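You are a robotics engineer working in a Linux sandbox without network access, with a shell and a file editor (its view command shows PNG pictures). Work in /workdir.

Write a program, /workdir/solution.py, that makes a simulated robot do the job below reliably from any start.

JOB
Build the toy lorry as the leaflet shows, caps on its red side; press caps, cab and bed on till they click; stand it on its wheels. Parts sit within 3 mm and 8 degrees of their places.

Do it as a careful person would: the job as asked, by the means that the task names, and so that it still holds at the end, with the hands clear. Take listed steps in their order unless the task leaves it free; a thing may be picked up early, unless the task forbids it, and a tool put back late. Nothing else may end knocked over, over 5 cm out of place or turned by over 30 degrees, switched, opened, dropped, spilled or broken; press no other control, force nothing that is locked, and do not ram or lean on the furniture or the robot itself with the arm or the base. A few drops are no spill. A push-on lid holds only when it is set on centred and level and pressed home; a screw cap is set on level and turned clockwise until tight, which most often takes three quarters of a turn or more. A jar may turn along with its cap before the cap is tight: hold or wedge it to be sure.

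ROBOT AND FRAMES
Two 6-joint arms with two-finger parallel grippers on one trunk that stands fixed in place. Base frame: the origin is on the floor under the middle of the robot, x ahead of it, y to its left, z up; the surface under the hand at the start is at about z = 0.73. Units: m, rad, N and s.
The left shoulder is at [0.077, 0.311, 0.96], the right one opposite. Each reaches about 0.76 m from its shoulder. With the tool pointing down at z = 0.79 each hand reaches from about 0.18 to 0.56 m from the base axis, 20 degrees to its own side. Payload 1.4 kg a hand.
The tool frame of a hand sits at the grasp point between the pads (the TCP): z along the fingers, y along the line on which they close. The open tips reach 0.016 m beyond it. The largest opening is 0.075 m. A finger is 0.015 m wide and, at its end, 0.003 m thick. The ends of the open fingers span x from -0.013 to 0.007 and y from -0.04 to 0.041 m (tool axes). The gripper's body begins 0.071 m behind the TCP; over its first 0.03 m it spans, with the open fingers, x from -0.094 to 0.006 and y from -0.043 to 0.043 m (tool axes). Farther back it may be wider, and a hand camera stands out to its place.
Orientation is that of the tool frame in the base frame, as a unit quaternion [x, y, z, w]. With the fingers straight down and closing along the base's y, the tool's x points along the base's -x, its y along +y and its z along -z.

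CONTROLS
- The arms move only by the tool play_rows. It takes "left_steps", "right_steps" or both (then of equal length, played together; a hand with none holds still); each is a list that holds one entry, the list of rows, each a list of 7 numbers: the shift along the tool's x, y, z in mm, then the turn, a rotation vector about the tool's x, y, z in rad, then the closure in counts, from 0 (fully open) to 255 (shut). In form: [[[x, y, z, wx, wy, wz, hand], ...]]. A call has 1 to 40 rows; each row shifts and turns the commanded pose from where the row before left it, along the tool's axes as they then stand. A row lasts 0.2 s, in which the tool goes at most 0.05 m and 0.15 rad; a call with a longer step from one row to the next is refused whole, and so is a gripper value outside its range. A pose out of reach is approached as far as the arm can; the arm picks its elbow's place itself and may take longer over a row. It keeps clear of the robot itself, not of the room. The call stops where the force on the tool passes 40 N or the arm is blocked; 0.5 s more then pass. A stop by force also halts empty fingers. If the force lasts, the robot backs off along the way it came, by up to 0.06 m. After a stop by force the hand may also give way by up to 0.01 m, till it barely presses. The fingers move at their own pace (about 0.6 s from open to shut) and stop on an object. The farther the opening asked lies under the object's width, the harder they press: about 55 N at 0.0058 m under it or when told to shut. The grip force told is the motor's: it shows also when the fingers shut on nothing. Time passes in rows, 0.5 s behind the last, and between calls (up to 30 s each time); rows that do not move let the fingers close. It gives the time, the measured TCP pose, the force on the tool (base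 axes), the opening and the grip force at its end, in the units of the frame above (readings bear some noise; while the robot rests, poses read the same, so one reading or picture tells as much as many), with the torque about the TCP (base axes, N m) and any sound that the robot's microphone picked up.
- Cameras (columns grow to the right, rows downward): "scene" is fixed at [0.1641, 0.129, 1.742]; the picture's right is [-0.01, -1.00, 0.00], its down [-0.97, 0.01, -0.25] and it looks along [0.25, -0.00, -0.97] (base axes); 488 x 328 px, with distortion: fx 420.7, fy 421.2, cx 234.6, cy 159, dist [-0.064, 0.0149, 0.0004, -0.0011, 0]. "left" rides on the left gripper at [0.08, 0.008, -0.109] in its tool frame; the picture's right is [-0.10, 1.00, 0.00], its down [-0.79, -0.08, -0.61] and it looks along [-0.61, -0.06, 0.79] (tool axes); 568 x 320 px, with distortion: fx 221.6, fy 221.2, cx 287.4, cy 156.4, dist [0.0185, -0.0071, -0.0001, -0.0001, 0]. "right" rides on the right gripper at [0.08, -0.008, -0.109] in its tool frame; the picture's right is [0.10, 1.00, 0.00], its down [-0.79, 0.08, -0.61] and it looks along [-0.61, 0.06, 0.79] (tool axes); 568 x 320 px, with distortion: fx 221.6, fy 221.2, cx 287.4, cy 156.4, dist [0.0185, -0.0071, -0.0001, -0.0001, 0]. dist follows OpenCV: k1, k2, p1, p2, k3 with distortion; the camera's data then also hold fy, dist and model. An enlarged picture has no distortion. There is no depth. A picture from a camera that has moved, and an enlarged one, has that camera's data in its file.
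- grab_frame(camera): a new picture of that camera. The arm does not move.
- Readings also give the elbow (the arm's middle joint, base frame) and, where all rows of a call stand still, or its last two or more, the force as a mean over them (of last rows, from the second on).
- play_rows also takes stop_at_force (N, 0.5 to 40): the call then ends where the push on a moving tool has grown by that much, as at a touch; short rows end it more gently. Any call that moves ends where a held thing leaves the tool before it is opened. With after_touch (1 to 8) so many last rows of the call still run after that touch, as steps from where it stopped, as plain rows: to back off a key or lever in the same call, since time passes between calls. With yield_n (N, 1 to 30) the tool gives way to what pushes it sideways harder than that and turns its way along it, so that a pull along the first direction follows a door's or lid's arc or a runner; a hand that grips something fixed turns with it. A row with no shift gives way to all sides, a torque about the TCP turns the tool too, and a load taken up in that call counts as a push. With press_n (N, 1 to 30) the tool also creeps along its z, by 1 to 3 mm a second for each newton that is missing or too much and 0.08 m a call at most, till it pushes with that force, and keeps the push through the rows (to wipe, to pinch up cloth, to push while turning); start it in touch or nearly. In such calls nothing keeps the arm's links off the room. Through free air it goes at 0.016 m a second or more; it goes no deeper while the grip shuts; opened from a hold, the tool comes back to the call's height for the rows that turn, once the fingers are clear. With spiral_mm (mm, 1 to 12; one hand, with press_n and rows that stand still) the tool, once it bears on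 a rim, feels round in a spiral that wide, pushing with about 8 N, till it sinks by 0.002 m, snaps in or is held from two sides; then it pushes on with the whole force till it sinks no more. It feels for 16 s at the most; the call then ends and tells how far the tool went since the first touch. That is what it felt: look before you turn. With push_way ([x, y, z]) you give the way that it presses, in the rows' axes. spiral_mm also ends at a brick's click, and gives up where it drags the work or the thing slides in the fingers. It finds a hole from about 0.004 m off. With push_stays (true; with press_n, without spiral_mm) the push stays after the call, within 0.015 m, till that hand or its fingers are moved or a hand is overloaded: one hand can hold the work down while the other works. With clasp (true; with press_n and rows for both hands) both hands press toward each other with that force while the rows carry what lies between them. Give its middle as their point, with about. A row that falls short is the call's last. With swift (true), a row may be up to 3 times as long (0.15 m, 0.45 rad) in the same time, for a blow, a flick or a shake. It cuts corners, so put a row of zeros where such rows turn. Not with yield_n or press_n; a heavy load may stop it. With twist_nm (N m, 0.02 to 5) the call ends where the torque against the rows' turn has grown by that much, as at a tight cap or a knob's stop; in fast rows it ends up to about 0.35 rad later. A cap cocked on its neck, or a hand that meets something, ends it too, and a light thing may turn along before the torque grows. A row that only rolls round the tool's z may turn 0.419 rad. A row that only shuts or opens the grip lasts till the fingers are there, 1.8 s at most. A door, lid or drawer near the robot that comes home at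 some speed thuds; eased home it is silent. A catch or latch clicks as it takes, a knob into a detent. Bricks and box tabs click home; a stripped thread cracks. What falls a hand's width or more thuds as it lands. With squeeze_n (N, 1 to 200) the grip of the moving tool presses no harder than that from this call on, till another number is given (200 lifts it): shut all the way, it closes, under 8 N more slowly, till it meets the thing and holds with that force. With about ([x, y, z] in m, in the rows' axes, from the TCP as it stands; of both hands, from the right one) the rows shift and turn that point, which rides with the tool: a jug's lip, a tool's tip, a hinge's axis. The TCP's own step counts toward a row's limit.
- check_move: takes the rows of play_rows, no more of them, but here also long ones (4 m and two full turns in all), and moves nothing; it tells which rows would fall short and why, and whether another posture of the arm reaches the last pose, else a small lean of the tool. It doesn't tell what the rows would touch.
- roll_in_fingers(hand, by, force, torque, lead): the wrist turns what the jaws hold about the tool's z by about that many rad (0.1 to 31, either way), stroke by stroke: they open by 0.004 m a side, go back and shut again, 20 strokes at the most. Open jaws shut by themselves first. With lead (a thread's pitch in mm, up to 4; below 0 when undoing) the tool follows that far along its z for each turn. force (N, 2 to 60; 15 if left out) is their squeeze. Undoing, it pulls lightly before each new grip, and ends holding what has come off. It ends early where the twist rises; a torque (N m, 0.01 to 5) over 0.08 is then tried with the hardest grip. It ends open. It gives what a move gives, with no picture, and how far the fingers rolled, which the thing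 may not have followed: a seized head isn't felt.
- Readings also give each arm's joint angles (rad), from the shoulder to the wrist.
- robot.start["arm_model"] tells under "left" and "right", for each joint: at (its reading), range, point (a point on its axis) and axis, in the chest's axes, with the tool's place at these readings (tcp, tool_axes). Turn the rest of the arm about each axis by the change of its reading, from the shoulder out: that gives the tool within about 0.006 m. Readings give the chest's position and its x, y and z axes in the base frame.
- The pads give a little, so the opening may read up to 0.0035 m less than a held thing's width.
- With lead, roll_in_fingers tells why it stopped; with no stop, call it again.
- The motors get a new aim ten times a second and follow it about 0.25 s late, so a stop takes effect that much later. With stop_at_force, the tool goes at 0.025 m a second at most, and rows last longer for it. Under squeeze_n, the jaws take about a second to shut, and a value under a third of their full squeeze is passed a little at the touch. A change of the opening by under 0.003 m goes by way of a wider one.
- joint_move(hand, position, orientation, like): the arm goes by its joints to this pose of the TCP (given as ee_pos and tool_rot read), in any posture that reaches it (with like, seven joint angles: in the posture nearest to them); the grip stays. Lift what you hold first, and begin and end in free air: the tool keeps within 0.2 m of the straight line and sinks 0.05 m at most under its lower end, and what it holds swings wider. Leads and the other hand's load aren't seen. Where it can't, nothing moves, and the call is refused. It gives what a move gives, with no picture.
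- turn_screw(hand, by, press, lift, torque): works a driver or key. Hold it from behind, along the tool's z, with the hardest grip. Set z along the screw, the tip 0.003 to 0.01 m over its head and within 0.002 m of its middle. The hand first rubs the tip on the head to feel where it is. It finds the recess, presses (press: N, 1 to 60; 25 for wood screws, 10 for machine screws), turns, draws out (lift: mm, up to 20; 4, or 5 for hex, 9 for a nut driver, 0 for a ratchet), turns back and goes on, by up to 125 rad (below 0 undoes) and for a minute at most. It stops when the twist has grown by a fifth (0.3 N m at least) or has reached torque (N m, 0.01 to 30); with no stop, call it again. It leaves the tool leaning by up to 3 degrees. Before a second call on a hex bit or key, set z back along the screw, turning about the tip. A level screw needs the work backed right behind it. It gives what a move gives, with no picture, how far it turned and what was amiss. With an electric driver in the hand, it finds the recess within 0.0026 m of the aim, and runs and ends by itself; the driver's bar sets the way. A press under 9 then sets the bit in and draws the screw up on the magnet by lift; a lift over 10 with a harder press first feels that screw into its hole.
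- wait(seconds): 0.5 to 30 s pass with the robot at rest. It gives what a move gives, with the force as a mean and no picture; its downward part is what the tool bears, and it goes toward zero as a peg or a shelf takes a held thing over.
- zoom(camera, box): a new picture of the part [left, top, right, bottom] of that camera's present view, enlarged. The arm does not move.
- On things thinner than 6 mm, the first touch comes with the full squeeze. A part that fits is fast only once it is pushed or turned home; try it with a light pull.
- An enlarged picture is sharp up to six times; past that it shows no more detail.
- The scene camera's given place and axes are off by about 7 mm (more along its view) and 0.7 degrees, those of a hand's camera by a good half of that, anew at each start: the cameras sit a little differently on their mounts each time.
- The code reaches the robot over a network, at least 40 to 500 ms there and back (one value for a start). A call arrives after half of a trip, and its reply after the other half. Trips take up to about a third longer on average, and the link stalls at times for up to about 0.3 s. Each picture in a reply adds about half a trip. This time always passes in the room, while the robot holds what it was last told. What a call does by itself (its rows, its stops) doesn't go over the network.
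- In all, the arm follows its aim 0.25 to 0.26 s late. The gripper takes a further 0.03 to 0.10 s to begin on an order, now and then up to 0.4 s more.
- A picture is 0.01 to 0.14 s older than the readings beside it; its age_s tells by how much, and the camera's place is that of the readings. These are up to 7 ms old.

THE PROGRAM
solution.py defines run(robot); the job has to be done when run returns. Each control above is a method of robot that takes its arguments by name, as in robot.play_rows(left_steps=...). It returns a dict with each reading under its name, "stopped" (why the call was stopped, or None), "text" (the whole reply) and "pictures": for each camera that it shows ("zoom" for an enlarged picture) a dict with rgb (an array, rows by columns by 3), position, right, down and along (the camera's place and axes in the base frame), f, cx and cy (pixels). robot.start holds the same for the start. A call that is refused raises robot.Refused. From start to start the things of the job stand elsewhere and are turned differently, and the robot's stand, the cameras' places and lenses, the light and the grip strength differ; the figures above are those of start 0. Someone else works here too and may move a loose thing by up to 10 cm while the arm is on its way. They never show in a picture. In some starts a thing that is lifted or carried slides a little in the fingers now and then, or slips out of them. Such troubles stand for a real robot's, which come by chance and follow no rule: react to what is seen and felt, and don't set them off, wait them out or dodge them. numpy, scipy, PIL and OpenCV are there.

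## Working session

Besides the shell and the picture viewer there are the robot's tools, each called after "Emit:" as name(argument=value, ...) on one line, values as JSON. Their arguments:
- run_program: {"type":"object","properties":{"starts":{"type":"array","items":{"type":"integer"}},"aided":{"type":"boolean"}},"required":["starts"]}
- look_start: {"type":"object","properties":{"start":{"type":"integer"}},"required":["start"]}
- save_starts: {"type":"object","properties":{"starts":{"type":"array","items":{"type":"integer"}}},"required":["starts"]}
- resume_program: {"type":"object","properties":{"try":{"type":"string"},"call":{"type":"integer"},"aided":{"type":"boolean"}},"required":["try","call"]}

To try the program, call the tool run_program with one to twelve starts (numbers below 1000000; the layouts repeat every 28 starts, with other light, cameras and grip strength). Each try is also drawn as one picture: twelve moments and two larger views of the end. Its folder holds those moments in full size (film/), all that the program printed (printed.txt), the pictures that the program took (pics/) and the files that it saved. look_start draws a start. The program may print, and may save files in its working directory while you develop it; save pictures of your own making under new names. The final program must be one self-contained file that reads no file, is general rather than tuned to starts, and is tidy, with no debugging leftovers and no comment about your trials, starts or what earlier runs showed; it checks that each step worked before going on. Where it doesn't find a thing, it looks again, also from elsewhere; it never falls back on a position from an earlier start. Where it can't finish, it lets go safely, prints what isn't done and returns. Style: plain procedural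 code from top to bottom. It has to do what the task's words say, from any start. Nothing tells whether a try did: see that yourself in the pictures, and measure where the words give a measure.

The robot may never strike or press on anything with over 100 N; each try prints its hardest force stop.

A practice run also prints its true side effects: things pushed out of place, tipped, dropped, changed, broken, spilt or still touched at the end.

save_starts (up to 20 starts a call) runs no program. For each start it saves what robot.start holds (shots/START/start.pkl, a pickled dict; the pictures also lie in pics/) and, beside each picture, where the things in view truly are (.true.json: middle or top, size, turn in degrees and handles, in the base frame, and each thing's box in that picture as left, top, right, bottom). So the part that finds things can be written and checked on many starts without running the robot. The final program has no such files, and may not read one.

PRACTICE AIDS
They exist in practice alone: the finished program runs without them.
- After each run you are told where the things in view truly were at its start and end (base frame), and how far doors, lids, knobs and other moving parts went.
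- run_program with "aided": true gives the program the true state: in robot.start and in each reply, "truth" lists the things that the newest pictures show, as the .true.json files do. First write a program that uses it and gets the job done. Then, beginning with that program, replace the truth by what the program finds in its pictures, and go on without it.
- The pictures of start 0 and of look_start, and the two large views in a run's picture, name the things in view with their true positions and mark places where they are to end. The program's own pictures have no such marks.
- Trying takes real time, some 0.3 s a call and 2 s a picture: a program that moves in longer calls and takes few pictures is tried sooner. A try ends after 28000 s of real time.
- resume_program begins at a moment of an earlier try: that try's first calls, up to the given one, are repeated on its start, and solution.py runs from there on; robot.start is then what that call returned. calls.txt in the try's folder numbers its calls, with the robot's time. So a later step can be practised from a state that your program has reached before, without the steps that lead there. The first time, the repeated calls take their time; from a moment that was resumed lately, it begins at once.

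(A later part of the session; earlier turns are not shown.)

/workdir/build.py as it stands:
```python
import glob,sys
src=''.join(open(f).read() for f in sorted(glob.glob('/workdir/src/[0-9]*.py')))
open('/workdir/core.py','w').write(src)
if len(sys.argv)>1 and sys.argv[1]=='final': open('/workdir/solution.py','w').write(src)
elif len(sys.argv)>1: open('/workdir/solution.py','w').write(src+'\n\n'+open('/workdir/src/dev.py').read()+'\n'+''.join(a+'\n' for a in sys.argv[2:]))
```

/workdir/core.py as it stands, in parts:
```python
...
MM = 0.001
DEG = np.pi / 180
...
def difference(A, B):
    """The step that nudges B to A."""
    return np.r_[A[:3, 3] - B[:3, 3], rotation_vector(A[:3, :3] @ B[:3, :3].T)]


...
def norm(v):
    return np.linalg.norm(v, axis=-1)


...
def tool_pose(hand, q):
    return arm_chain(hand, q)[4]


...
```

```bash
cd /workdir && cat > v/oor.py <<'EOF'
import sys,re,numpy as np
exec(open('/workdir/core.py').read())
np.set_printoptions(precision=1,suppress=True,linewidth=200)
for run in sys.argv[1:]:
    txt=open(f'runs/{run}/texts.txt').read()
    calls=[];cur=None
    for l in txt.splitlines():
        m=re.match(r'(\d+) (play_rows|joint_move|wait|grab_frame)',l)
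        if m: cur=int(m.group(1)); 
        if m and m.group(2)=='joint_move': print(run,'joint_move',cur)
        if 'out of reach' in l: calls.append(cur); print(run,cur,l[:200])
    M=np.loadtxt(f'runs/{run}/moves.txt')
    for c in calls:
        for r in M[(M[:,0]>=c-3)&(M[:,0]<=c+8)]:
            hand='left' if r[1] else 'right'
            q0,a0,ap,a,q=r[4:34].reshape(5,6)
            d=difference(tool_pose(hand,a),tool_pose(hand,q))
            print('  ',int(r[0]),hand,int(r[2]),'aim-q mm',d[:3]/MM,'deg',d[3:]/DEG,'*' if r[0] in calls else '')
        print()
EOF
python3 v/oor.py 046_start169 047_start197 047_start207
```

```text
046_start169 169 left hand out of reach, approached as far as the arm can: row 8 (row 8: the arm would meet the robot's body; short by 0.009 m and 0.017 rad)
046_start169 joint_move 170
   167 right 9 aim-q mm [ 2.3 -0.8  4.7] deg [-0.5 -1.6  0.4] 
   168 left 2 aim-q mm [0.4 0.4 1.4] deg [ 0.5 -0.6  0. ] 
   169 left 8 aim-q mm [-9.7 -6.  -9.2] deg [ 0.7  2.1 -0.3] *
   173 left 7 aim-q mm [-2.7 -0.1 -4.1] deg [ 0.3  0.6 -0.4] 
   175 left 3 aim-q mm [ 0.9  1.3 -4.8] deg [ 0.6  0.  -0.6] 
   177 left 2 aim-q mm [ 0.1  0.6 -4.5] deg [ 0.8  0.2 -0.3] 

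047_start197 184 left hand out of reach, approached as far as the arm can: row 32 (row 32: the arm would meet the robot's body; short by 0.013 m and 0.0 rad)
047_start197 joint_move 185
047_start197 190 left hand out of reach, approached as far as the arm can: row 1 (row 1: the arm would meet the robot's body; short by 0.005 m and 0.017 rad)
047_start197 joint_move 193
047_start197 209 left hand out of reach, approached as far as the arm can: row 7 (row 7: the arm would meet the robot's body; short by 0.011 m and 0.035 rad)
047_start197 joint_move 210
   181 left 2 aim-q mm [ 0.7  0.6 -0.3] deg [-0.   0.1  0.1] 
   182 left 11 aim-q mm [ 3.3 -2.9 11.9] deg [-1.3 -0.9  0.1] 
   183 left 2 aim-q mm [ 2.1 -1.2  7. ] deg [-0.7 -0.5  0.1] 
   184 left 32 aim-q mm [ -9.7   3.5 -13.9] deg [ 0.2  0.9 -0.2] *
   188 left 2 aim-q mm [-0.1  0.4 -0.2] deg [ 0.  -0.1 -0.2] 
   189 left 2 aim-q mm [-0.1  0.5 -0.2] deg [ 0.  0. -0.] 
   190 left 4 aim-q mm [ -9.7   4.3 -14.6] deg [ 0.3  0.9 -0. ] *
   191 left 2 aim-q mm [ -9.7   4.3 -14.6] deg [ 0.3  0.9 -0. ] 
   192 left 5 aim-q mm [ -5.7   4.1 -10.6] deg [-0.  -0.1  0. ] 

   188 left 2 aim-q mm [-0.1  0.4 -0.2] deg [ 0.  -0.1 -0.2] 
   189 left 2 aim-q mm [-0.1  0.5 -0.2] deg [ 0.  0. -0.] 
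   190 left 4 aim-q mm [ -9.7   4.3 -14.6] deg [ 0.3  0.9 -0. ] *
   191 left 2 aim-q mm [ -9.7   4.3 -14.6] deg [ 0.3  0.9 -0. ] 
   192 left 5 aim-q mm [ -5.7   4.1 -10.6] deg [-0.  -0.1  0. ] 
   197 left 14 aim-q mm [-1.9  0.7 -0.2] deg [ 0.5 -0.3  0.6] 

   208 left 2 aim-q mm [-0.6  0.7  0.6] deg [-0.2 -0.  -0.1] 
   209 left 7 aim-q mm [-9.1 -7.  -7.9] deg [ 1.3  1.8 -0.6] *
   213 left 7 aim-q mm [-3.2 -0.9 -4.6] deg [ 0.5  0.6 -0.1] 
   215 left 3 aim-q mm [ 1.1 -0.1 -4.5] deg [ 0.4  0.1 -0.2] 
   217 left 2 aim-q mm [ 1.6  0.9 -4.6] deg [ 0.  -0.1 -0.4] 

047_start207 joint_move 432
047_start207 joint_move 452
047_start207 joint_move 471
047_start207 481 right hand out of reach, approached as far as the arm can: row 1 (row 1: joint 4 at its end (1 is at the shoulder); short by 0.004 m and 0.017 rad)
047_start207 482 right hand out of reach, approached as far as the arm can: row 3 (row 3: joint 4 at its end (1 is at the shoulder); short by 0.003 m and 0.0 rad)
047_start207 490 right hand out of reach, approached as far as the arm can: row 1 (row 1: joint 4 at its end (1 is at the shoulder); short by 0.009 m and 0.035 rad)
047_start207 492 right hand out of reach, approached as far as the arm can: row 1 (row 1: joint 4 at its end (1 is at the shoulder); short by 0.004 m and 0.017 rad)
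047_start207 495 right hand out of reach, approached as far as the arm can: row 1 (row 1: joint 4 at its end (1 is at the shoulder); short by 0.028 m and 0.035 rad)
047_start207 499 right hand out of reach, approached as far as the arm can: row 13 (row 13: the arm is stretched; short by 0.024 m and 0.052 rad)
047_start207 joint_move 500
047_start207 joint_move 518
   479 right 7 aim-q mm [  6.1  -5.5 -69.9] deg [-7.1 10.3 -1. ] 
   481 right 7 aim-q mm [ 20.2  -6.4 -94.6] deg [-10.2  14.3  -2.5] *
   482 right 7 aim-q mm [  30.3   -6.9 -102.9] deg [-11.5  15.1  -3.8] *
   483 right 7 aim-q mm [  38.6   -8.3 -107.4] deg [-12.2  15.1  -5. ] 
   484 right 7 aim-q mm [  45.4  -10.5 -110.8] deg [-12.7  14.8  -6.1] 
   486 right 7 aim-q mm [  50.5  -14.1 -114.9] deg [-13.4  14.5  -7. ] 
   487 right 7 aim-q mm [  54.6  -17.1 -118.8] deg [-14.   14.3  -8. ] 
   488 right 7 aim-q mm [  57.7  -20.5 -123.3] deg [-14.6  14.1  -8.9] 
   489 right 7 aim-q mm [  60.   -24.1 -128.2] deg [-15.3  14.   -9.8] 

   479 right 7 aim-q mm [  6.1  -5.5 -69.9] deg [-7.1 10.3 -1. ] 
   481 right 7 aim-q mm [ 20.2  -6.4 -94.6] deg [-10.2  14.3  -2.5] *
   482 right 7 aim-q mm [  30.3   -6.9 -102.9] deg [-11.5  15.1  -3.8] *
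   483 right 7 aim-q mm [  38.6   -8.3 -107.4] deg [-12.2  15.1  -5. ] 
   484 right 7 aim-q mm [  45.4  -10.5 -110.8] deg [-12.7  14.8  -6.1] 
   486 right 7 aim-q mm [  50.5  -14.1 -114.9] deg [-13.4  14.5  -7. ] 
   487 right 7 aim-q mm [  54.6  -17.1 -118.8] deg [-14.   14.3  -8. ] 
   488 right 7 aim-q mm [  57.7  -20.5 -123.3] deg [-14.6  14.1  -8.9] 
   489 right 7 aim-q mm [  60.   -24.1 -128.2] deg [-15.3  14.   -9.8] 
   490 right 16 aim-q mm [  1.5   0.9 -13.2] deg [-1.7  2.6  0. ] *

   487 right 7 aim-q mm [  54.6  -17.1 -118.8] deg [-14.   14.3  -8. ] 
   488 right 7 aim-q mm [  57.7  -20.5 -123.3] deg [-14.6  14.1  -8.9] 
   489 right 7 aim-q mm [  60.   -24.1 -128.2] deg [-15.3  14.   -9.8] 
   490 right 16 aim-q mm [  1.5   0.9 -13.2] deg [-1.7  2.6  0. ] *
   491 right 2 aim-q mm [  2.    1.2 -18.9] deg [-2.3  3.7 -0. ] 
   492 right 19 aim-q mm [-15.2  -6.8  33.6] deg [-7.   9.2 -1.6] *
   494 right 2 aim-q mm [-16.5  -7.4  42.5] deg [-5.9  7.4 -1.6] 
   495 right 34 aim-q mm [-172.4  -91.   111.5] deg [ 115.1   63.5 -111.9] *
   498 right 2 aim-q mm [-171.9  -90.5   98.5] deg [ 116.5   65.3 -108.5] 

   489 right 7 aim-q mm [  60.   -24.1 -128.2] deg [-15.3  14.   -9.8] 
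   490 right 16 aim-q mm [  1.5   0.9 -13.2] deg [-1.7  2.6  0. ] *
   491 right 2 aim-q mm [  2.    1.2 -18.9] deg [-2.3  3.7 -0. ] 
   492 right 19 aim-q mm [-15.2  -6.8  33.6] deg [-7.   9.2 -1.6] *
   494 right 2 aim-q mm [-16.5  -7.4  42.5] deg [-5.9  7.4 -1.6] 
   495 right 34 aim-q mm [-172.4  -91.   111.5] deg [ 115.1   63.5 -111.9] *
   498 right 2 aim-q mm [-171.9  -90.5   98.5] deg [ 116.5   65.3 -108.5] 
   499 right 15 aim-q mm [-169.3   43.     4.2] deg [130.3  78.  -66.7] *

   492 right 19 aim-q mm [-15.2  -6.8  33.6] deg [-7.   9.2 -1.6] *
   494 right 2 aim-q mm [-16.5  -7.4  42.5] deg [-5.9  7.4 -1.6] 
   495 right 34 aim-q mm [-172.4  -91.   111.5] deg [ 115.1   63.5 -111.9] *
   498 right 2 aim-q mm [-171.9  -90.5   98.5] deg [ 116.5   65.3 -108.5] 
   499 right 15 aim-q mm [-169.3   43.     4.2] deg [130.3  78.  -66.7] *

   498 right 2 aim-q mm [-171.9  -90.5   98.5] deg [ 116.5   65.3 -108.5] 
   499 right 15 aim-q mm [-169.3   43.     4.2] deg [130.3  78.  -66.7] *
   505 right 104 aim-q mm [-4.1  0.6 -7.2] deg [ 0.3  0.9 -0.2] 
   507 right 7 aim-q mm [ -1.5  -1.8 -33.8] deg [-2.1  4.9 -0.7] 
```

```bash
cd /workdir && awk '$1>=477 && $1<=492 {print $1, $(NF-2), $(NF-1), $NF}' runs/047_start207/moves.txt; awk '$1>=183 && $1<=193 {print $1, $(NF-2), $(NF-1), $NF}' runs/047_start197/moves.txt; grep -n -A22 "^481 play" runs/047_start207/texts.txt | cut -c1-250
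```

```text
477 -4.7 -2.1 6.5
479 -19.5 -10.1 14.4
481 -0.8 0.1 -0.3
482 -1.7 -1.2 0.5
483 -1.4 -0.2 0.5
484 -1.5 -0.2 -0.3
486 -1.4 -0.5 0.7
487 -0.7 -0.3 -0.6
488 -1.1 -0.6 0.0
489 -1.9 -1.0 0.2
490 -1.3 -0.7 -0.4
491 -5.2 -3.2 1.7
492 -3.7 -2.9 2.5
183 0.2 -0.5 -0.5
184 0.7 -0.5 -0.5
188 -0.5 0.8 0.8
189 -0.3 -0.9 0.5
190 1.4 0.4 0.5
191 0.2 0.4 -0.2
192 2.1 0.2 -0.5
6076:481 play_rows {} t: 763.0
6077-left_ee_pos: [0.2982, 0.4559, 1.0342]
6078-left_tool_rot: [-0.266, 0.959, 0.055, 0.074]
6079-left_contact_force: [0.0, 0.7, -0.2]
6080-left_moment: [-0.01, 0.0, 0.01]
6081-left_width: 0.0714
6082-left_grip_force: 0.0
6083-left_joint angles: [-0.541, 0.077, 0.0, 1.515, 1.377, 1.635, -0.003]
6084-left_elbow: [0.094, 0.321, 1.2228]
6085-right_ee_pos: [0.5594, 0.0342, 0.8586]
6086-right_tool_rot: [0.382, 0.528, 0.643, 0.402]
6087-right_contact_force: [-0.8, 0.1, -0.3]
6088-right_moment: [-0.13, 0.15, -0.08]
6089-right_width: 0.0611
6090-right_grip_force: 0.0
6091-right_joint angles: [0.567, 1.208, 0.0, 1.801, -1.592, 1.749, 1.613]
6092-right_elbow: [0.285, -0.1571, 1.054]
6093-right hand out of reach, approached as far as the arm can: row 1 (row 1: joint 4 at its end (1 is at the shoulder); short by 0.004 m and 0.017 rad)
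6094-right joints allow a turn about the tool's z of: [0.0, 0.0]
6095-chest position: [0.0001, 0.0001, 0.96]
6096-chest axes: [[1.0, 0.0, 0.0001], [0.0, 1.0, 0.0], [-0.0001, 0.0, 1.0]]
6097-stops so far: 3, the hardest at 40 N
6098-482 play_rows {} t: 764.2
```

```bash
cd /workdir && cat v/lagstat.py; cat > v/lag2.py <<'EOF'
import sys,re,glob,numpy as np
exec(open('/workdir/core.py').read())
np.set_printoptions(precision=1,suppress=True,linewidth=200)
out=[]
for f in sorted(glob.glob('runs/04[0-7]_*/moves.txt')):
    try: M=np.loadtxt(f)
    except Exception: continue
    if M.ndim<2: continue
    for r in M:
        if r[3]: continue
        hand='left' if r[1] else 'right'
        q0,a0,ap,a,q=r[4:34].reshape(5,6)
        d=difference(tool_pose(hand,a),tool_pose(hand,q))
        out.append((norm(d[:3])/MM,f.split('/')[1],int(r[0]),int(r[2]),d[:3]/MM,r[34:]))
v=np.array([o[0] for o in out]); print(len(v),np.percentile(v,[50,90,99,99.9]))
for o in sorted(out,key=lambda o:(o[1],o[2])):
    if o[0]>21 and o[1] not in('047_start207','044_start141'): print('%.0f'%o[0],*o[1:])
EOF
python3 v/lag2.py
```

```text
import sys,glob,re,numpy as np
sys.path.insert(0,'/workdir'); from core import *
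rows=[]
for f in sorted(glob.glob('/workdir/runs/04[0467]_start*/moves.txt')):
    for l in open(f):
        v=np.array(l.split(),float); hand='left' if v[1] else 'right'
        q0,a0,a2,a,q=v[4:34].reshape(5,6)
        d=tool_pose(hand,a)[:3,3]-tool_pose(hand,q)[:3,3]
        rows.append((norm(d)*1000,f.split('/')[-2],int(v[0]),int(v[3]),int(v[2]),norm(v[34:37])))
for held in (0,1):
    r=sorted([x for x in rows if x[3]==held],reverse=True)
    print('held',held,len(r),np.percentile([x[0] for x in r],[50,90,99,99.9]).round(1))
    print(' '.join('%s:%d=%.0f/%.0fN'%(x[1][-3:],x[2],x[0],x[5]) for x in r[:50]))
9548 [  5.   10.8  18.1 132.9]
25 040_start118 69 3 [  1.8   2.6 -24.8] [-3.1  2.6  7.9]
39 040_start118 71 4 [  3.2   1.1 -38.5] [-0.8  2.6 12.2]
50 040_start118 72 4 [  5.    1.6 -50.1] [-3.3  3.3 14.7]
55 040_start118 73 4 [ 15.1  -0.7 -53.1] [-7.7  4.7 16.3]
66 040_start118 74 4 [ 12.6   1.  -65. ] [-6.1  5.4 21.4]
76 040_start118 76 4 [ 11.8   1.8 -74.9] [-6.   6.4 23.2]
84 040_start118 77 4 [ 11.4   2.2 -83.5] [-6.2  6.9 25. ]
86 040_start118 78 4 [ 19.4  -0.2 -84. ] [-10.7   7.   26.9]
93 040_start118 79 4 [ 15.8   1.7 -91.9] [-7.6  7.5 29.1]
26 046_start183 453 2 [  0.4  16.2 -20.9] [-4.3  3.2  6.9]
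22 046_start183 454 2 [  3.3  15.1 -15.2] [-3.9  2.5  1.5]
23 047_start204 270 6 [-1.   6.8 22. ] [ 2.   1.5 -1.9]
37 047_start211 471 6 [  3.2  14.6 -33.5] [-7.1  1.5  6.4]
56 047_start211 473 6 [  9.7  27.6 -47.8] [-18.7  -0.2  10.3]
72 047_start211 474 5 [ 14.6  38.1 -59.8] [-27.3   1.   14.8]
35 047_start211 489 6 [  1.3  10.8 -33.2] [-3.6  0.5  5.2]
50 047_start211 491 5 [  7.1  19.5 -46. ] [-17.7   1.8  10.5]
64 047_start211 492 5 [ 11.7  26.3 -56.6] [-29.4  -0.4  15.9]
32 047_start211 507 5 [  5.   15.2 -27.3] [-6.2  1.8  4.3]
50 047_start211 509 5 [ 11.8  26.5 -41.2] [-16.8   0.5   9.8]
65 047_start211 510 5 [ 17.2  35.3 -51.4] [-25.4   1.1  13.3]
77 047_start211 511 5 [ 21.5  42.6 -60.5] [-33.1  -0.7  16.7]
24 047_start216 338 2 [ -6.8  -7.7 -22.2] [-2.1 -1.3  5.4]
```

```bash
cd /workdir && awk 'length>120' src/[0-9]*.py; python3 build.py dev && cp core.py v/core_048.py && cp src/dev.py v/dev_048.py && cp v/core_046.py v/core_047.py && cp v/dev_046.py v/dev_047.py && python3 -c "import ast;ast.parse(open('solution.py').read())" && python3 -m pyflakes core.py 2>&1 | head
```

```text
python3.13: No module named pyflakes
```

Emit:
run_program(starts=[207,211,197,118,141,225,237,245,248,235,239,244], aided=true)

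```text
start 207: the program ran to its end; ended at 916 s after 615 calls; force stops 0; side effects: none; picture: runs/048_start207/film.png
truly, at the start (base frame, m): lorry chassis middle [0.375, 0.002, 0.742], turned 58.0 degrees; steel axle middle [0.555, 0.081, 0.799], turned -45.0 degrees; toy wheel middle [0.511, -0.23, 0.737], turned -128.0 degrees; short spacer middle [0.548, 0.162, 0.737], turned 88.0 degrees; toy wheel middle [0.213, 0.19, 0.737], turned -145.0 degrees; steel axle middle [0.633, 0.004, 0.799], turned -45.0 degrees; toy wheel middle [0.406, -0.121, 0.737], turned -105.0 degrees; short spacer middle [0.456, 0.124, 0.737], turned 170.0 degrees; toy wheel middle [0.337, 0.134, 0.737], turned 64.0 degrees; short spacer middle [0.369, 0.333, 0.737], turned 176.0 degrees; red cap middle [0.697, -0.33, 0.737], turned 163.0 degrees; red cap middle [0.629, -0.099, 0.737], turned -18.0 degrees; lorry cab middle [0.508, -0.025, 0.755], turned -22.0 degrees; load bed middle [0.775, -0.241, 0.744], turned 60.0 degrees
truly, at the end (base frame, m): lorry chassis middle [0.365, 0.003, 0.758], turned 59.0 degrees; steel axle middle [0.393, 0.051, 0.755], turned -121.0 degrees; toy wheel middle [0.374, -0.066, 0.756], turned -121.0 degrees; short spacer middle [0.311, -0.029, 0.755], turned 60.0 degrees; toy wheel middle [0.431, 0.028, 0.756], turned -121.0 degrees; short spacer middle [0.419, 0.035, 0.755], turned -121.0 degrees; steel axle middle [0.337, -0.044, 0.755], turned -120.0 degrees; toy wheel middle [0.299, -0.022, 0.756], turned -121.0 degrees; short spacer middle [0.368, 0.066, 0.755], turned 59.0 degrees; toy wheel middle [0.356, 0.073, 0.756], turned 59.0 degrees; short spacer middle [0.362, -0.059, 0.755], turned 59.0 degrees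; red cap middle [0.443, 0.021, 0.755], turned 59.0 degrees; red cap middle [0.387, -0.073, 0.755], turned -121.0 degrees; lorry cab middle [0.393, 0.049, 0.789], turned 59.0 degrees; load bed middle [0.349, -0.025, 0.778], turned 59.0 degrees; small enamel tin middle [0.389, 0.658, 0.766], turned -45.0 degrees
Setback: the cap is not where it was.
The lorry is built and stands on its wheels.

start 211: the program ran to its end; ended at 920 s after 590 calls; force stops 0; side effects: none; picture: runs/048_start211/film.png
truly, at the start (base frame, m): lorry chassis middle [0.345, 0.061, 0.742], turned 98.0 degrees; steel axle middle [0.6, 0.165, 0.799], turned -90.0 degrees; toy wheel middle [0.513, 0.471, 0.737], turned 42.0 degrees; short spacer middle [0.344, 0.174, 0.737], turned -61.0 degrees; toy wheel middle [0.457, 0.334, 0.737], turned -57.0 degrees; short spacer middle [0.528, 0.299, 0.737], turned 4.0 degrees; steel axle middle [0.6, 0.055, 0.799], turned -90.0 degrees; toy wheel middle [0.415, 0.246, 0.737], turned 107.0 degrees; short spacer middle [0.437, 0.185, 0.737], turned 130.0 degrees; toy wheel middle [0.715, 0.384, 0.737], turned -45.0 degrees; short spacer middle [0.39, 0.35, 0.737], turned 135.0 degrees; red cap middle [0.323, -0.059, 0.737], turned -8.0 degrees; red cap middle [0.602, -0.093, 0.737], turned 55.0 degrees; lorry cab middle [0.549, -0.069, 0.755], turned -99.0 degrees; load bed middle [0.482, 0.079, 0.744], turned 114.0 degrees
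truly, at the end (base frame, m): lorry chassis middle [0.453, 0.086, 0.758], turned 149.0 degrees; steel axle middle [0.406, 0.114, 0.755], turned -31.0 degrees; toy wheel middle [0.428, 0.152, 0.756], turned 149.0 degrees; short spacer middle [0.516, 0.083, 0.755], turned -29.0 degrees; toy wheel middle [0.383, 0.077, 0.756], turned -31.0 degrees; steel axle middle [0.5, 0.058, 0.755], turned -32.0 degrees; toy wheel middle [0.477, 0.021, 0.756], turned 149.0 degrees; short spacer middle [0.484, 0.033, 0.755], turned 148.0 degrees; toy wheel middle [0.523, 0.095, 0.756], turned -31.0 degrees; short spacer middle [0.421, 0.14, 0.755], turned 149.0 degrees; red cap middle [0.531, 0.107, 0.755], turned 148.0 degrees; red cap middle [0.436, 0.164, 0.755], turned 149.0 degrees; lorry cab middle [0.408, 0.114, 0.789], turned 149.0 degrees; load bed middle [0.481, 0.069, 0.778], turned 149.0 degrees
The lorry is built and stands on its wheels.

start 197: the program ran to its end; ended at 1380 s after 807 calls; force stops 0; side effects: none; picture: runs/048_start197/film.png
truly, at the start (base frame, m): lorry chassis middle [0.284, -0.062, 0.742], turned -48.0 degrees; steel axle middle [0.45, 0.165, 0.799], turned -90.0 degrees; toy wheel middle [0.323, 0.341, 0.737], turned 83.0 degrees; short spacer middle [0.337, 0.277, 0.737], turned 94.0 degrees; toy wheel middle [0.267, 0.232, 0.737], turned 114.0 degrees; short spacer middle [0.417, 0.281, 0.737], turned 154.0 degrees; steel axle middle [0.45, 0.055, 0.799], turned -90.0 degrees; toy wheel middle [0.394, 0.112, 0.737], turned 17.0 degrees; short spacer middle [0.175, 0.348, 0.737], turned -147.0 degrees; toy wheel middle [0.486, 0.466, 0.737], turned 55.0 degrees; short spacer middle [0.583, 0.19, 0.737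], turned 36.0 degrees; red cap middle [0.28, 0.162, 0.737], turned 40.0 degrees; red cap middle [0.361, -0.299, 0.737], turned -85.0 degrees; lorry cab middle [0.465, -0.188, 0.755], turned -94.0 degrees; load bed middle [0.228, -0.318, 0.744], turned -22.0 degrees; leaflet middle [0.718, 0.143, 0.863], turned -88.0 degrees
truly, at the end (base frame, m): lorry chassis middle [0.318, -0.027, 0.758], turned 120.0 degrees; steel axle middle [0.29, 0.021, 0.755], turned -60.0 degrees; toy wheel middle [0.308, -0.096, 0.756], turned 120.0 degrees; short spacer middle [0.371, -0.059, 0.755], turned -60.0 degrees; toy wheel middle [0.383, -0.052, 0.756], turned 120.0 degrees; short spacer middle [0.265, 0.006, 0.755], turned 120.0 degrees; steel axle middle [0.345, -0.074, 0.755], turned -60.0 degrees; toy wheel middle [0.253, -0.001, 0.756], turned -60.0 degrees; short spacer middle [0.32, -0.089, 0.755], turned 120.0 degrees; toy wheel middle [0.328, 0.043, 0.756], turned 120.0 degrees; short spacer middle [0.316, 0.036, 0.755], turned -60.0 degrees; red cap middle [0.396, -0.045, 0.755], turned 120.0 degrees; red cap middle [0.341, 0.05, 0.755], turned 120.0 degrees; lorry cab middle [0.291, 0.019, 0.789], turned 120.0 degrees; load bed middle [0.334, -0.055, 0.778], turned 120.0 degrees
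Setback: the spacer does not show under the fingers.
Setback: the left hand does not get to the spacer.
Setback: it found no way there; nothing moved.
Setback: the left hand does not get to the spacer.
Setback: the left hand does not get to the spacer.
The lorry is built and stands on its wheels.

start 118: the program ran to its end; ended at 835 s after 613 calls; force stops 0; side effects: none; picture: runs/048_start118/film.png
truly, at the start (base frame, m): lorry chassis middle [0.393, 0.073, 0.742], turned 66.0 degrees; steel axle middle [0.5, 0.065, 0.799], turned -90.0 degrees; toy wheel middle [0.393, 0.368, 0.737], turned 92.0 degrees; short spacer middle [0.419, -0.072, 0.737], turned -29.0 degrees; toy wheel middle [0.302, 0.295, 0.737], turned 48.0 degrees; short spacer middle [0.532, 0.07, 0.737], turned 125.0 degrees; steel axle middle [0.5, -0.045, 0.799], turned -90.0 degrees; toy wheel middle [0.288, 0.083, 0.737], turned -176.0 degrees; short spacer middle [0.28, -0.027, 0.737], turned -140.0 degrees; toy wheel middle [0.53, 0.278, 0.737], turned -2.0 degrees; short spacer middle [0.397, 0.2, 0.737], turned 19.0 degrees; red cap middle [0.407, -0.363, 0.737], turned -89.0 degrees; red cap middle [0.378, -0.056, 0.737], turned -92.0 degrees; lorry cab middle [0.288, -0.321, 0.755], turned 169.0 degrees; load bed middle [0.318, -0.116, 0.744], turned 83.0 degrees; leaflet middle [0.738, 0.125, 0.863], turned -92.0 degrees
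truly, at the end (base frame, m): lorry chassis middle [0.358, 0.072, 0.758], turned -90.0 degrees; toy wheel middle [0.314, 0.017, 0.756], turned -90.0 degrees; short spacer middle [0.388, 0.127, 0.755], turned 90.0 degrees; toy wheel middle [0.314, 0.127, 0.756], turned -90.0 degrees; short spacer middle [0.328, 0.017, 0.755], turned -90.0 degrees; steel axle middle [0.358, 0.127, 0.755], turned 90.0 degrees; toy wheel middle [0.402, 0.127, 0.756], turned 90.0 degrees; short spacer middle [0.328, 0.127, 0.755], turned 90.0 degrees; toy wheel middle [0.402, 0.017, 0.756], turned 90.0 degrees; short spacer middle [0.388, 0.017, 0.755], turned 90.0 degrees; red cap middle [0.299, 0.017, 0.755], turned 90.0 degrees; red cap middle [0.3, 0.127, 0.756], turned 90.0 degrees; lorry cab middle [0.358, 0.019, 0.789], turned -90.0 degrees; load bed middle [0.358, 0.105, 0.778], turned 90.0 degrees
The lorry is built and stands on its wheels.

start 141: the program ran to its end; ended at 1467 s after 780 calls; force stops 0; side effects: none; picture: runs/048_start141/film.png
truly, at the start (base frame, m): lorry chassis middle [0.284, -0.062, 0.742], turned -48.0 degrees; steel axle middle [0.45, 0.165, 0.799], turned -90.0 degrees; toy wheel middle [0.323, 0.34, 0.737], turned 83.0 degrees; short spacer middle [0.338, 0.277, 0.737], turned 94.0 degrees; toy wheel middle [0.267, 0.232, 0.737], turned 114.0 degrees; short spacer middle [0.417, 0.281, 0.737], turned 154.0 degrees; steel axle middle [0.45, 0.055, 0.799], turned -90.0 degrees; toy wheel middle [0.394, 0.112, 0.737], turned 17.0 degrees; short spacer middle [0.175, 0.348, 0.737], turned -147.0 degrees; toy wheel middle [0.487, 0.466, 0.737], turned 55.0 degrees; short spacer middle [0.583, 0.19, 0.737],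 turned 36.0 degrees; red cap middle [0.28, 0.162, 0.737], turned 40.0 degrees; red cap middle [0.361, -0.299, 0.737], turned -85.0 degrees; lorry cab middle [0.465, -0.188, 0.755], turned -94.0 degrees; load bed middle [0.227, -0.318, 0.744], turned -22.0 degrees; leaflet middle [0.718, 0.143, 0.863], turned -88.0 degrees
truly, at the end (base frame, m): lorry chassis middle [0.32, -0.061, 0.758], turned 121.0 degrees; steel axle middle [0.292, -0.013, 0.755], turned -59.0 degrees; toy wheel middle [0.385, -0.086, 0.756], turned 121.0 degrees; short spacer middle [0.373, -0.093, 0.755], turned -59.0 degrees; toy wheel middle [0.255, -0.036, 0.756], turned -59.0 degrees; short spacer middle [0.267, -0.028, 0.755], turned 121.0 degrees; steel axle middle [0.348, -0.108, 0.755], turned -59.0 degrees; toy wheel middle [0.31, -0.131, 0.756], turned -59.0 degrees; short spacer middle [0.322, -0.123, 0.755], turned 121.0 degrees; toy wheel middle [0.33, 0.009, 0.756], turned 121.0 degrees; short spacer middle [0.318, 0.002, 0.755], turned -60.0 degrees; red cap middle [0.398, -0.078, 0.755], turned 121.0 degrees; lorry cab middle [0.293, -0.015, 0.789], turned 121.0 degrees; load bed middle [0.337, -0.089, 0.778], turned 121.0 degrees
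Setback: the left hand does not get to the spacer.
Setback: the spacer is not where it was.
Setback: the spacer is not where it was.
The lorry is built and stands on its wheels.

start 225: the program ran to its end; ended at 1059 s after 669 calls; force stops 0; side effects: none; picture: runs/048_start225/film.png
truly, at the start (base frame, m): lorry chassis middle [0.284, -0.062, 0.742], turned -48.0 degrees; steel axle middle [0.45, 0.165, 0.799], turned -90.0 degrees; toy wheel middle [0.323, 0.341, 0.737], turned 83.0 degrees; short spacer middle [0.337, 0.277, 0.737], turned 94.0 degrees; toy wheel middle [0.267, 0.232, 0.737], turned 114.0 degrees; short spacer middle [0.417, 0.281, 0.737], turned 154.0 degrees; steel axle middle [0.45, 0.055, 0.799], turned -90.0 degrees; toy wheel middle [0.394, 0.112, 0.737], turned 17.0 degrees; toy wheel middle [0.486, 0.466, 0.737], turned 55.0 degrees; short spacer middle [0.583, 0.19, 0.737], turned 36.0 degrees; red cap middle [0.28, 0.162, 0.737], turned 40.0 degrees; red cap middle [0.361, -0.299, 0.737], turned -85.0 degrees; lorry cab middle [0.465, -0.188, 0.755], turned -94.0 degrees; load bed middle [0.228, -0.318, 0.744], turned -22.0 degrees; leaflet middle [0.718, 0.143, 0.863], turned -88.0 degrees
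truly, at the end (base frame, m): lorry chassis middle [0.32, -0.031, 0.758], turned 120.0 degrees; steel axle middle [0.292, 0.017, 0.755], turned -60.0 degrees; toy wheel middle [0.385, -0.057, 0.756], turned 120.0 degrees; short spacer middle [0.318, 0.031, 0.755], turned 120.0 degrees; toy wheel middle [0.255, -0.005, 0.756], turned -60.0 degrees; short spacer middle [0.267, 0.002, 0.755], turned 120.0 degrees; steel axle middle [0.347, -0.079, 0.755], turned -60.0 degrees; toy wheel middle [0.31, -0.1, 0.756], turned -60.0 degrees; short spacer middle [0.322, -0.093, 0.755], turned 120.0 degrees; toy wheel middle [0.33, 0.038, 0.756], turned 120.0 degrees; short spacer middle [0.373, -0.064, 0.755], turned 120.0 degrees; red cap middle [0.398, -0.05, 0.755], turned 120.0 degrees; lorry cab middle [0.294, 0.015, 0.789], turned 120.0 degrees; load bed middle [0.337, -0.059, 0.778], turned 120.0 degrees
Setback: the spacer is not where it was.
The lorry is built and stands on its wheels.

start 237: the program ran to its end; ended at 784 s after 558 calls; force stops 0; side effects: none; picture: runs/048_start237/film.png
truly, at the start (base frame, m): lorry chassis middle [0.492, 0.143, 0.742], turned -132.0 degrees; steel axle middle [0.45, -0.035, 0.799], turned -90.0 degrees; toy wheel middle [0.37, 0.238, 0.737], turned -11.0 degrees; short spacer middle [0.623, 0.23, 0.737], turned 90.0 degrees; toy wheel middle [0.304, -0.035, 0.737], turned -104.0 degrees; short spacer middle [0.318, 0.339, 0.737], turned -167.0 degrees; steel axle middle [0.45, -0.145, 0.799], turned -90.0 degrees; short spacer middle [0.285, -0.099, 0.737], turned -148.0 degrees; toy wheel middle [0.361, 0.124, 0.737], turned -132.0 degrees; short spacer middle [0.411, 0.018, 0.737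], turned -177.0 degrees; red cap middle [0.367, -0.348, 0.737], turned 73.0 degrees; red cap middle [0.359, -0.129, 0.737], turned 50.0 degrees; lorry cab middle [0.304, -0.233, 0.755], turned -62.0 degrees; load bed middle [0.51, -0.36, 0.744], turned 151.0 degrees; leaflet middle [0.693, -0.036, 0.863], turned -94.0 degrees
truly, at the end (base frame, m): lorry chassis middle [0.33, 0.077, 0.758], turned 60.0 degrees; steel axle middle [0.358, 0.125, 0.755], turned -120.0 degrees; toy wheel middle [0.34, 0.008, 0.756], turned -120.0 degrees; short spacer middle [0.328, 0.015, 0.755], turned 60.0 degrees; toy wheel middle [0.264, 0.052, 0.756], turned 60.0 degrees; short spacer middle [0.383, 0.11, 0.755], turned 60.0 degrees; steel axle middle [0.302, 0.03, 0.755], turned -120.0 degrees; toy wheel middle [0.395, 0.103, 0.756], turned -120.0 degrees; short spacer middle [0.277, 0.044, 0.755], turned 60.0 degrees; toy wheel middle [0.32, 0.147, 0.756], turned 60.0 degrees; short spacer middle [0.332, 0.139, 0.755], turned 60.0 degrees; red cap middle [0.408, 0.095, 0.755], turned 60.0 degrees; red cap middle [0.353, 0.0, 0.755], turned -120.0 degrees; lorry cab middle [0.357, 0.123, 0.789], turned 60.0 degrees; load bed middle [0.314, 0.048, 0.778], turned -120.0 degrees
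Setback: the cab is not where it was.
The lorry is built and stands on its wheels.

start 245: the program ran to its end; ended at 1001 s after 646 calls; force stops 0; side effects: none; picture: runs/048_start245/film.png
truly, at the start (base frame, m): lorry chassis middle [0.469, -0.351, 0.742], turned -80.0 degrees; steel axle middle [0.45, -0.035, 0.799], turned -90.0 degrees; toy wheel middle [0.33, 0.196, 0.737], turned 84.0 degrees; short spacer middle [0.381, -0.142, 0.737], turned 115.0 degrees; toy wheel middle [0.329, 0.087, 0.737], turned 27.0 degrees; short spacer middle [0.553, 0.021, 0.737], turned 26.0 degrees; steel axle middle [0.45, -0.145, 0.799], turned -90.0 degrees; toy wheel middle [0.217, 0.212, 0.737], turned 140.0 degrees; short spacer middle [0.262, 0.029, 0.737], turned 91.0 degrees; toy wheel middle [0.196, -0.007, 0.737], turned 176.0 degrees; short spacer middle [0.281, 0.259, 0.737], turned -109.0 degrees; red cap middle [0.39, -0.504, 0.737], turned -57.0 degrees; red cap middle [0.419, -0.226, 0.737], turned -71.0 degrees; lorry cab middle [0.283, -0.262, 0.755], turned 128.0 degrees; load bed middle [0.303, -0.085, 0.744], turned -22.0 degrees
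truly, at the end (base frame, m): lorry chassis middle [0.281, 0.167, 0.758], turned 180.0 degrees; steel axle middle [0.226, 0.167, 0.755], turned 0.0 degrees; toy wheel middle [0.336, 0.21, 0.756], turned 179.0 degrees; short spacer middle [0.335, 0.137, 0.755], turned 179.0 degrees; toy wheel middle [0.335, 0.123, 0.756], turned -1.0 degrees; short spacer middle [0.225, 0.138, 0.755], turned 155.0 degrees; steel axle middle [0.336, 0.166, 0.755], turned -1.0 degrees; toy wheel middle [0.226, 0.211, 0.756], turned 180.0 degrees; short spacer middle [0.336, 0.196, 0.755], turned 179.0 degrees; toy wheel middle [0.225, 0.123, 0.756], turned -177.0 degrees; short spacer middle [0.226, 0.197, 0.755], turned -1.0 degrees; red cap middle [0.226, 0.225, 0.755], turned 180.0 degrees; red cap middle [0.336, 0.225, 0.755], turned -1.0 degrees; lorry cab middle [0.228, 0.167, 0.789], turned 179.0 degrees; load bed middle [0.314, 0.167, 0.778], turned 180.0 degrees
Setback: the cab does not go on.
The lorry is built and stands on its wheels.

start 248: the program ran to its end; ended at 936 s after 514 calls; force stops 0; side effects: none; picture: runs/048_start248/film.png
truly, at the start (base frame, m): lorry chassis middle [0.345, -0.043, 0.742], turned -102.0 degrees; steel axle middle [0.45, 0.015, 0.799], turned -90.0 degrees; toy wheel middle [0.246, 0.316, 0.737], turned 146.0 degrees; toy wheel middle [0.244, -0.022, 0.737], turned -13.0 degrees; short spacer middle [0.521, 0.185, 0.737], turned -78.0 degrees; steel axle middle [0.45, -0.095, 0.799], turned -90.0 degrees; toy wheel middle [0.398, 0.265, 0.737], turned -107.0 degrees; short spacer middle [0.412, 0.151, 0.737], turned 75.0 degrees; toy wheel middle [0.354, 0.103, 0.737], turned 159.0 degrees;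 short spacer middle [0.429, 0.375, 0.737], turned 41.0 degrees; red cap middle [0.415, -0.175, 0.737], turned -127.0 degrees; red cap middle [0.324, -0.318, 0.737], turned -30.0 degrees; lorry cab middle [0.262, -0.334, 0.755], turned 91.0 degrees; load bed middle [0.549, -0.245, 0.744], turned -108.0 degrees
truly, at the end (base frame, m): lorry chassis middle [0.294, 0.002, 0.758], turned 91.0 degrees; steel axle middle [0.293, 0.057, 0.755], turned -89.0 degrees; toy wheel middle [0.337, 0.057, 0.756], turned 90.0 degrees; short spacer middle [0.322, 0.057, 0.755], turned -90.0 degrees; toy wheel middle [0.249, 0.056, 0.756], turned -90.0 degrees; short spacer middle [0.264, 0.056, 0.755], turned -89.0 degrees; steel axle middle [0.294, -0.053, 0.755], turned -89.0 degrees; toy wheel middle [0.337, -0.053, 0.756], turned -90.0 degrees; short spacer middle [0.265, -0.053, 0.755], turned 91.0 degrees; toy wheel middle [0.25, -0.054, 0.756], turned 91.0 degrees; short spacer middle [0.323, -0.053, 0.755], turned -89.0 degrees; red cap middle [0.352, -0.052, 0.755], turned -89.0 degrees; red cap middle [0.351, 0.057, 0.755], turned -89.0 degrees; lorry cab middle [0.293, 0.055, 0.789], turned 91.0 degrees; load bed middle [0.294, -0.031, 0.778], turned -89.0 degrees
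The lorry is built and stands on its wheels.

start 235: the program ran to its end; ended at 924 s after 588 calls; force stops 0; side effects: none; picture: runs/048_start235/film.png
truly, at the start (base frame, m): lorry chassis middle [0.375, 0.002, 0.742], turned 58.0 degrees; steel axle middle [0.555, 0.081, 0.799], turned -45.0 degrees; toy wheel middle [0.511, -0.23, 0.737], turned -128.0 degrees; short spacer middle [0.548, 0.162, 0.737], turned 88.0 degrees; toy wheel middle [0.213, 0.19, 0.737], turned -145.0 degrees; steel axle middle [0.633, 0.004, 0.799], turned -45.0 degrees; toy wheel middle [0.406, -0.121, 0.737], turned -105.0 degrees; short spacer middle [0.456, 0.124, 0.737], turned 170.0 degrees; toy wheel middle [0.337, 0.134, 0.737], turned 64.0 degrees; short spacer middle [0.369, 0.333, 0.737], turned 176.0 degrees; red cap middle [0.697, -0.33, 0.737], turned 163.0 degrees; red cap middle [0.629, -0.099, 0.737], turned -18.0 degrees; lorry cab middle [0.508, -0.025, 0.755], turned -22.0 degrees; load bed middle [0.775, -0.242, 0.744], turned 60.0 degrees
truly, at the end (base frame, m): lorry chassis middle [0.47, -0.093, 0.758], turned 60.0 degrees; steel axle middle [0.497, -0.045, 0.755], turned -120.0 degrees; toy wheel middle [0.48, -0.162, 0.756], turned -121.0 degrees; short spacer middle [0.416, -0.125, 0.755], turned 59.0 degrees; toy wheel middle [0.535, -0.067, 0.756], turned -120.0 degrees; short spacer middle [0.523, -0.06, 0.755], turned -120.0 degrees; steel axle middle [0.442, -0.14, 0.755], turned -121.0 degrees; toy wheel middle [0.404, -0.117, 0.756], turned -121.0 degrees; short spacer middle [0.472, -0.03, 0.755], turned 60.0 degrees; toy wheel middle [0.459, -0.023, 0.756], turned 60.0 degrees; short spacer middle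 [0.467, -0.155, 0.755], turned 59.0 degrees; red cap middle [0.548, -0.074, 0.755], turned 60.0 degrees; red cap middle [0.492, -0.169, 0.755], turned -121.0 degrees; lorry cab middle [0.497, -0.047, 0.789], turned 60.0 degrees; load bed middle [0.453, -0.121, 0.778], turned -120.0 degrees; small enamel tin middle [0.389, 0.658, 0.766], turned -45.0 degrees
The lorry is built and stands on its wheels.

start 239: the program ran to its end; ended at 919 s after 586 calls; force stops 0; side effects: none; picture: runs/048_start239/film.png
truly, at the start (base frame, m): lorry chassis middle [0.345, 0.061, 0.742], turned 98.0 degrees; steel axle middle [0.6, 0.165, 0.799], turned -90.0 degrees; toy wheel middle [0.513, 0.471, 0.737], turned 42.0 degrees; short spacer middle [0.344, 0.174, 0.737], turned -61.0 degrees; toy wheel middle [0.457, 0.334, 0.737], turned -57.0 degrees; short spacer middle [0.528, 0.299, 0.737], turned 4.0 degrees; steel axle middle [0.6, 0.055, 0.799], turned -90.0 degrees; toy wheel middle [0.415, 0.246, 0.737], turned 107.0 degrees; short spacer middle [0.437, 0.185, 0.737], turned 130.0 degrees; toy wheel middle [0.715, 0.384, 0.737], turned -45.0 degrees; short spacer middle [0.39, 0.35, 0.737], turned 135.0 degrees; red cap middle [0.323, -0.059, 0.737], turned -8.0 degrees; red cap middle [0.602, -0.093, 0.737], turned 55.0 degrees; lorry cab middle [0.549, -0.069, 0.755], turned -99.0 degrees; load bed middle [0.482, 0.079, 0.744], turned 114.0 degrees
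truly, at the end (base frame, m): lorry chassis middle [0.367, 0.02, 0.758], turned 90.0 degrees; steel axle middle [0.367, 0.075, 0.755], turned -90.0 degrees; toy wheel middle [0.411, 0.075, 0.756], turned 90.0 degrees; short spacer middle [0.396, -0.035, 0.755], turned -90.0 degrees; toy wheel middle [0.324, 0.075, 0.756], turned -90.0 degrees; short spacer middle [0.338, 0.075, 0.755], turned -92.0 degrees; steel axle middle [0.366, -0.035, 0.755], turned -90.0 degrees; toy wheel middle [0.322, -0.035, 0.756], turned 90.0 degrees; short spacer middle [0.337, -0.035, 0.755], turned 90.0 degrees; toy wheel middle [0.41, -0.035, 0.756], turned -90.0 degrees; short spacer middle [0.397, 0.075, 0.755], turned 89.0 degrees; red cap middle [0.425, -0.035, 0.755], turned 90.0 degrees; lorry cab middle [0.368, 0.073, 0.789], turned 90.0 degrees; load bed middle [0.367, -0.013, 0.778], turned 89.0 degrees
Setback: the cap is not where it was.
The lorry is built and stands on its wheels.

start 244: the program ran to its end; ended at 1270 s after 744 calls; force stops 0; side effects: none; picture: runs/048_start244/film.png
truly, at the start (base frame, m): lorry chassis middle [0.404, -0.313, 0.742], turned 44.0 degrees; steel axle middle [0.576, -0.06, 0.799], turned -135.0 degrees; toy wheel middle [0.64, -0.005, 0.737], turned -69.0 degrees; short spacer middle [0.531, 0.079, 0.737], turned 10.0 degrees; toy wheel middle [0.623, -0.122, 0.737], turned -100.0 degrees; short spacer middle [0.447, -0.099, 0.737], turned 49.0 degrees; steel axle middle [0.499, -0.138, 0.799], turned -135.0 degrees; toy wheel middle [0.484, 0.16, 0.737], turned 22.0 degrees; toy wheel middle [0.67, 0.328, 0.737], turned -118.0 degrees; short spacer middle [0.751, -0.026, 0.737], turned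 143.0 degrees; red cap middle [0.361, -0.249, 0.737], turned 19.0 degrees; lorry cab middle [0.397, 0.006, 0.755], turned 10.0 degrees; load bed middle [0.263, -0.303, 0.744], turned -118.0 degrees; leaflet middle [0.751, -0.229, 0.863], turned -139.0 degrees
truly, at the end (base frame, m): lorry chassis middle [0.291, -0.108, 0.758], turned -30.0 degrees; steel axle middle [0.338, -0.135, 0.755], turned 150.0 degrees; toy wheel middle [0.266, -0.042, 0.756], turned 150.0 degrees; short spacer middle [0.353, -0.11, 0.755], turned -30.0 degrees; toy wheel middle [0.36, -0.097, 0.756], turned 150.0 degrees; short spacer middle [0.258, -0.054, 0.755], turned -31.0 degrees; steel axle middle [0.243, -0.079, 0.755], turned 149.0 degrees; toy wheel middle [0.221, -0.117, 0.756], turned -31.0 degrees; short spacer middle [0.324, -0.161, 0.755], turned 150.0 degrees; toy wheel middle [0.317, -0.173, 0.756], turned 150.0 degrees; short spacer middle [0.228, -0.105, 0.755], turned 149.0 degrees; red cap middle [0.214, -0.13, 0.756], turned -31.0 degrees; lorry cab middle [0.336, -0.135, 0.789], turned -30.0 degrees; load bed middle [0.262, -0.091, 0.778], turned 149.0 degrees
The lorry is built and stands on its wheels.
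```

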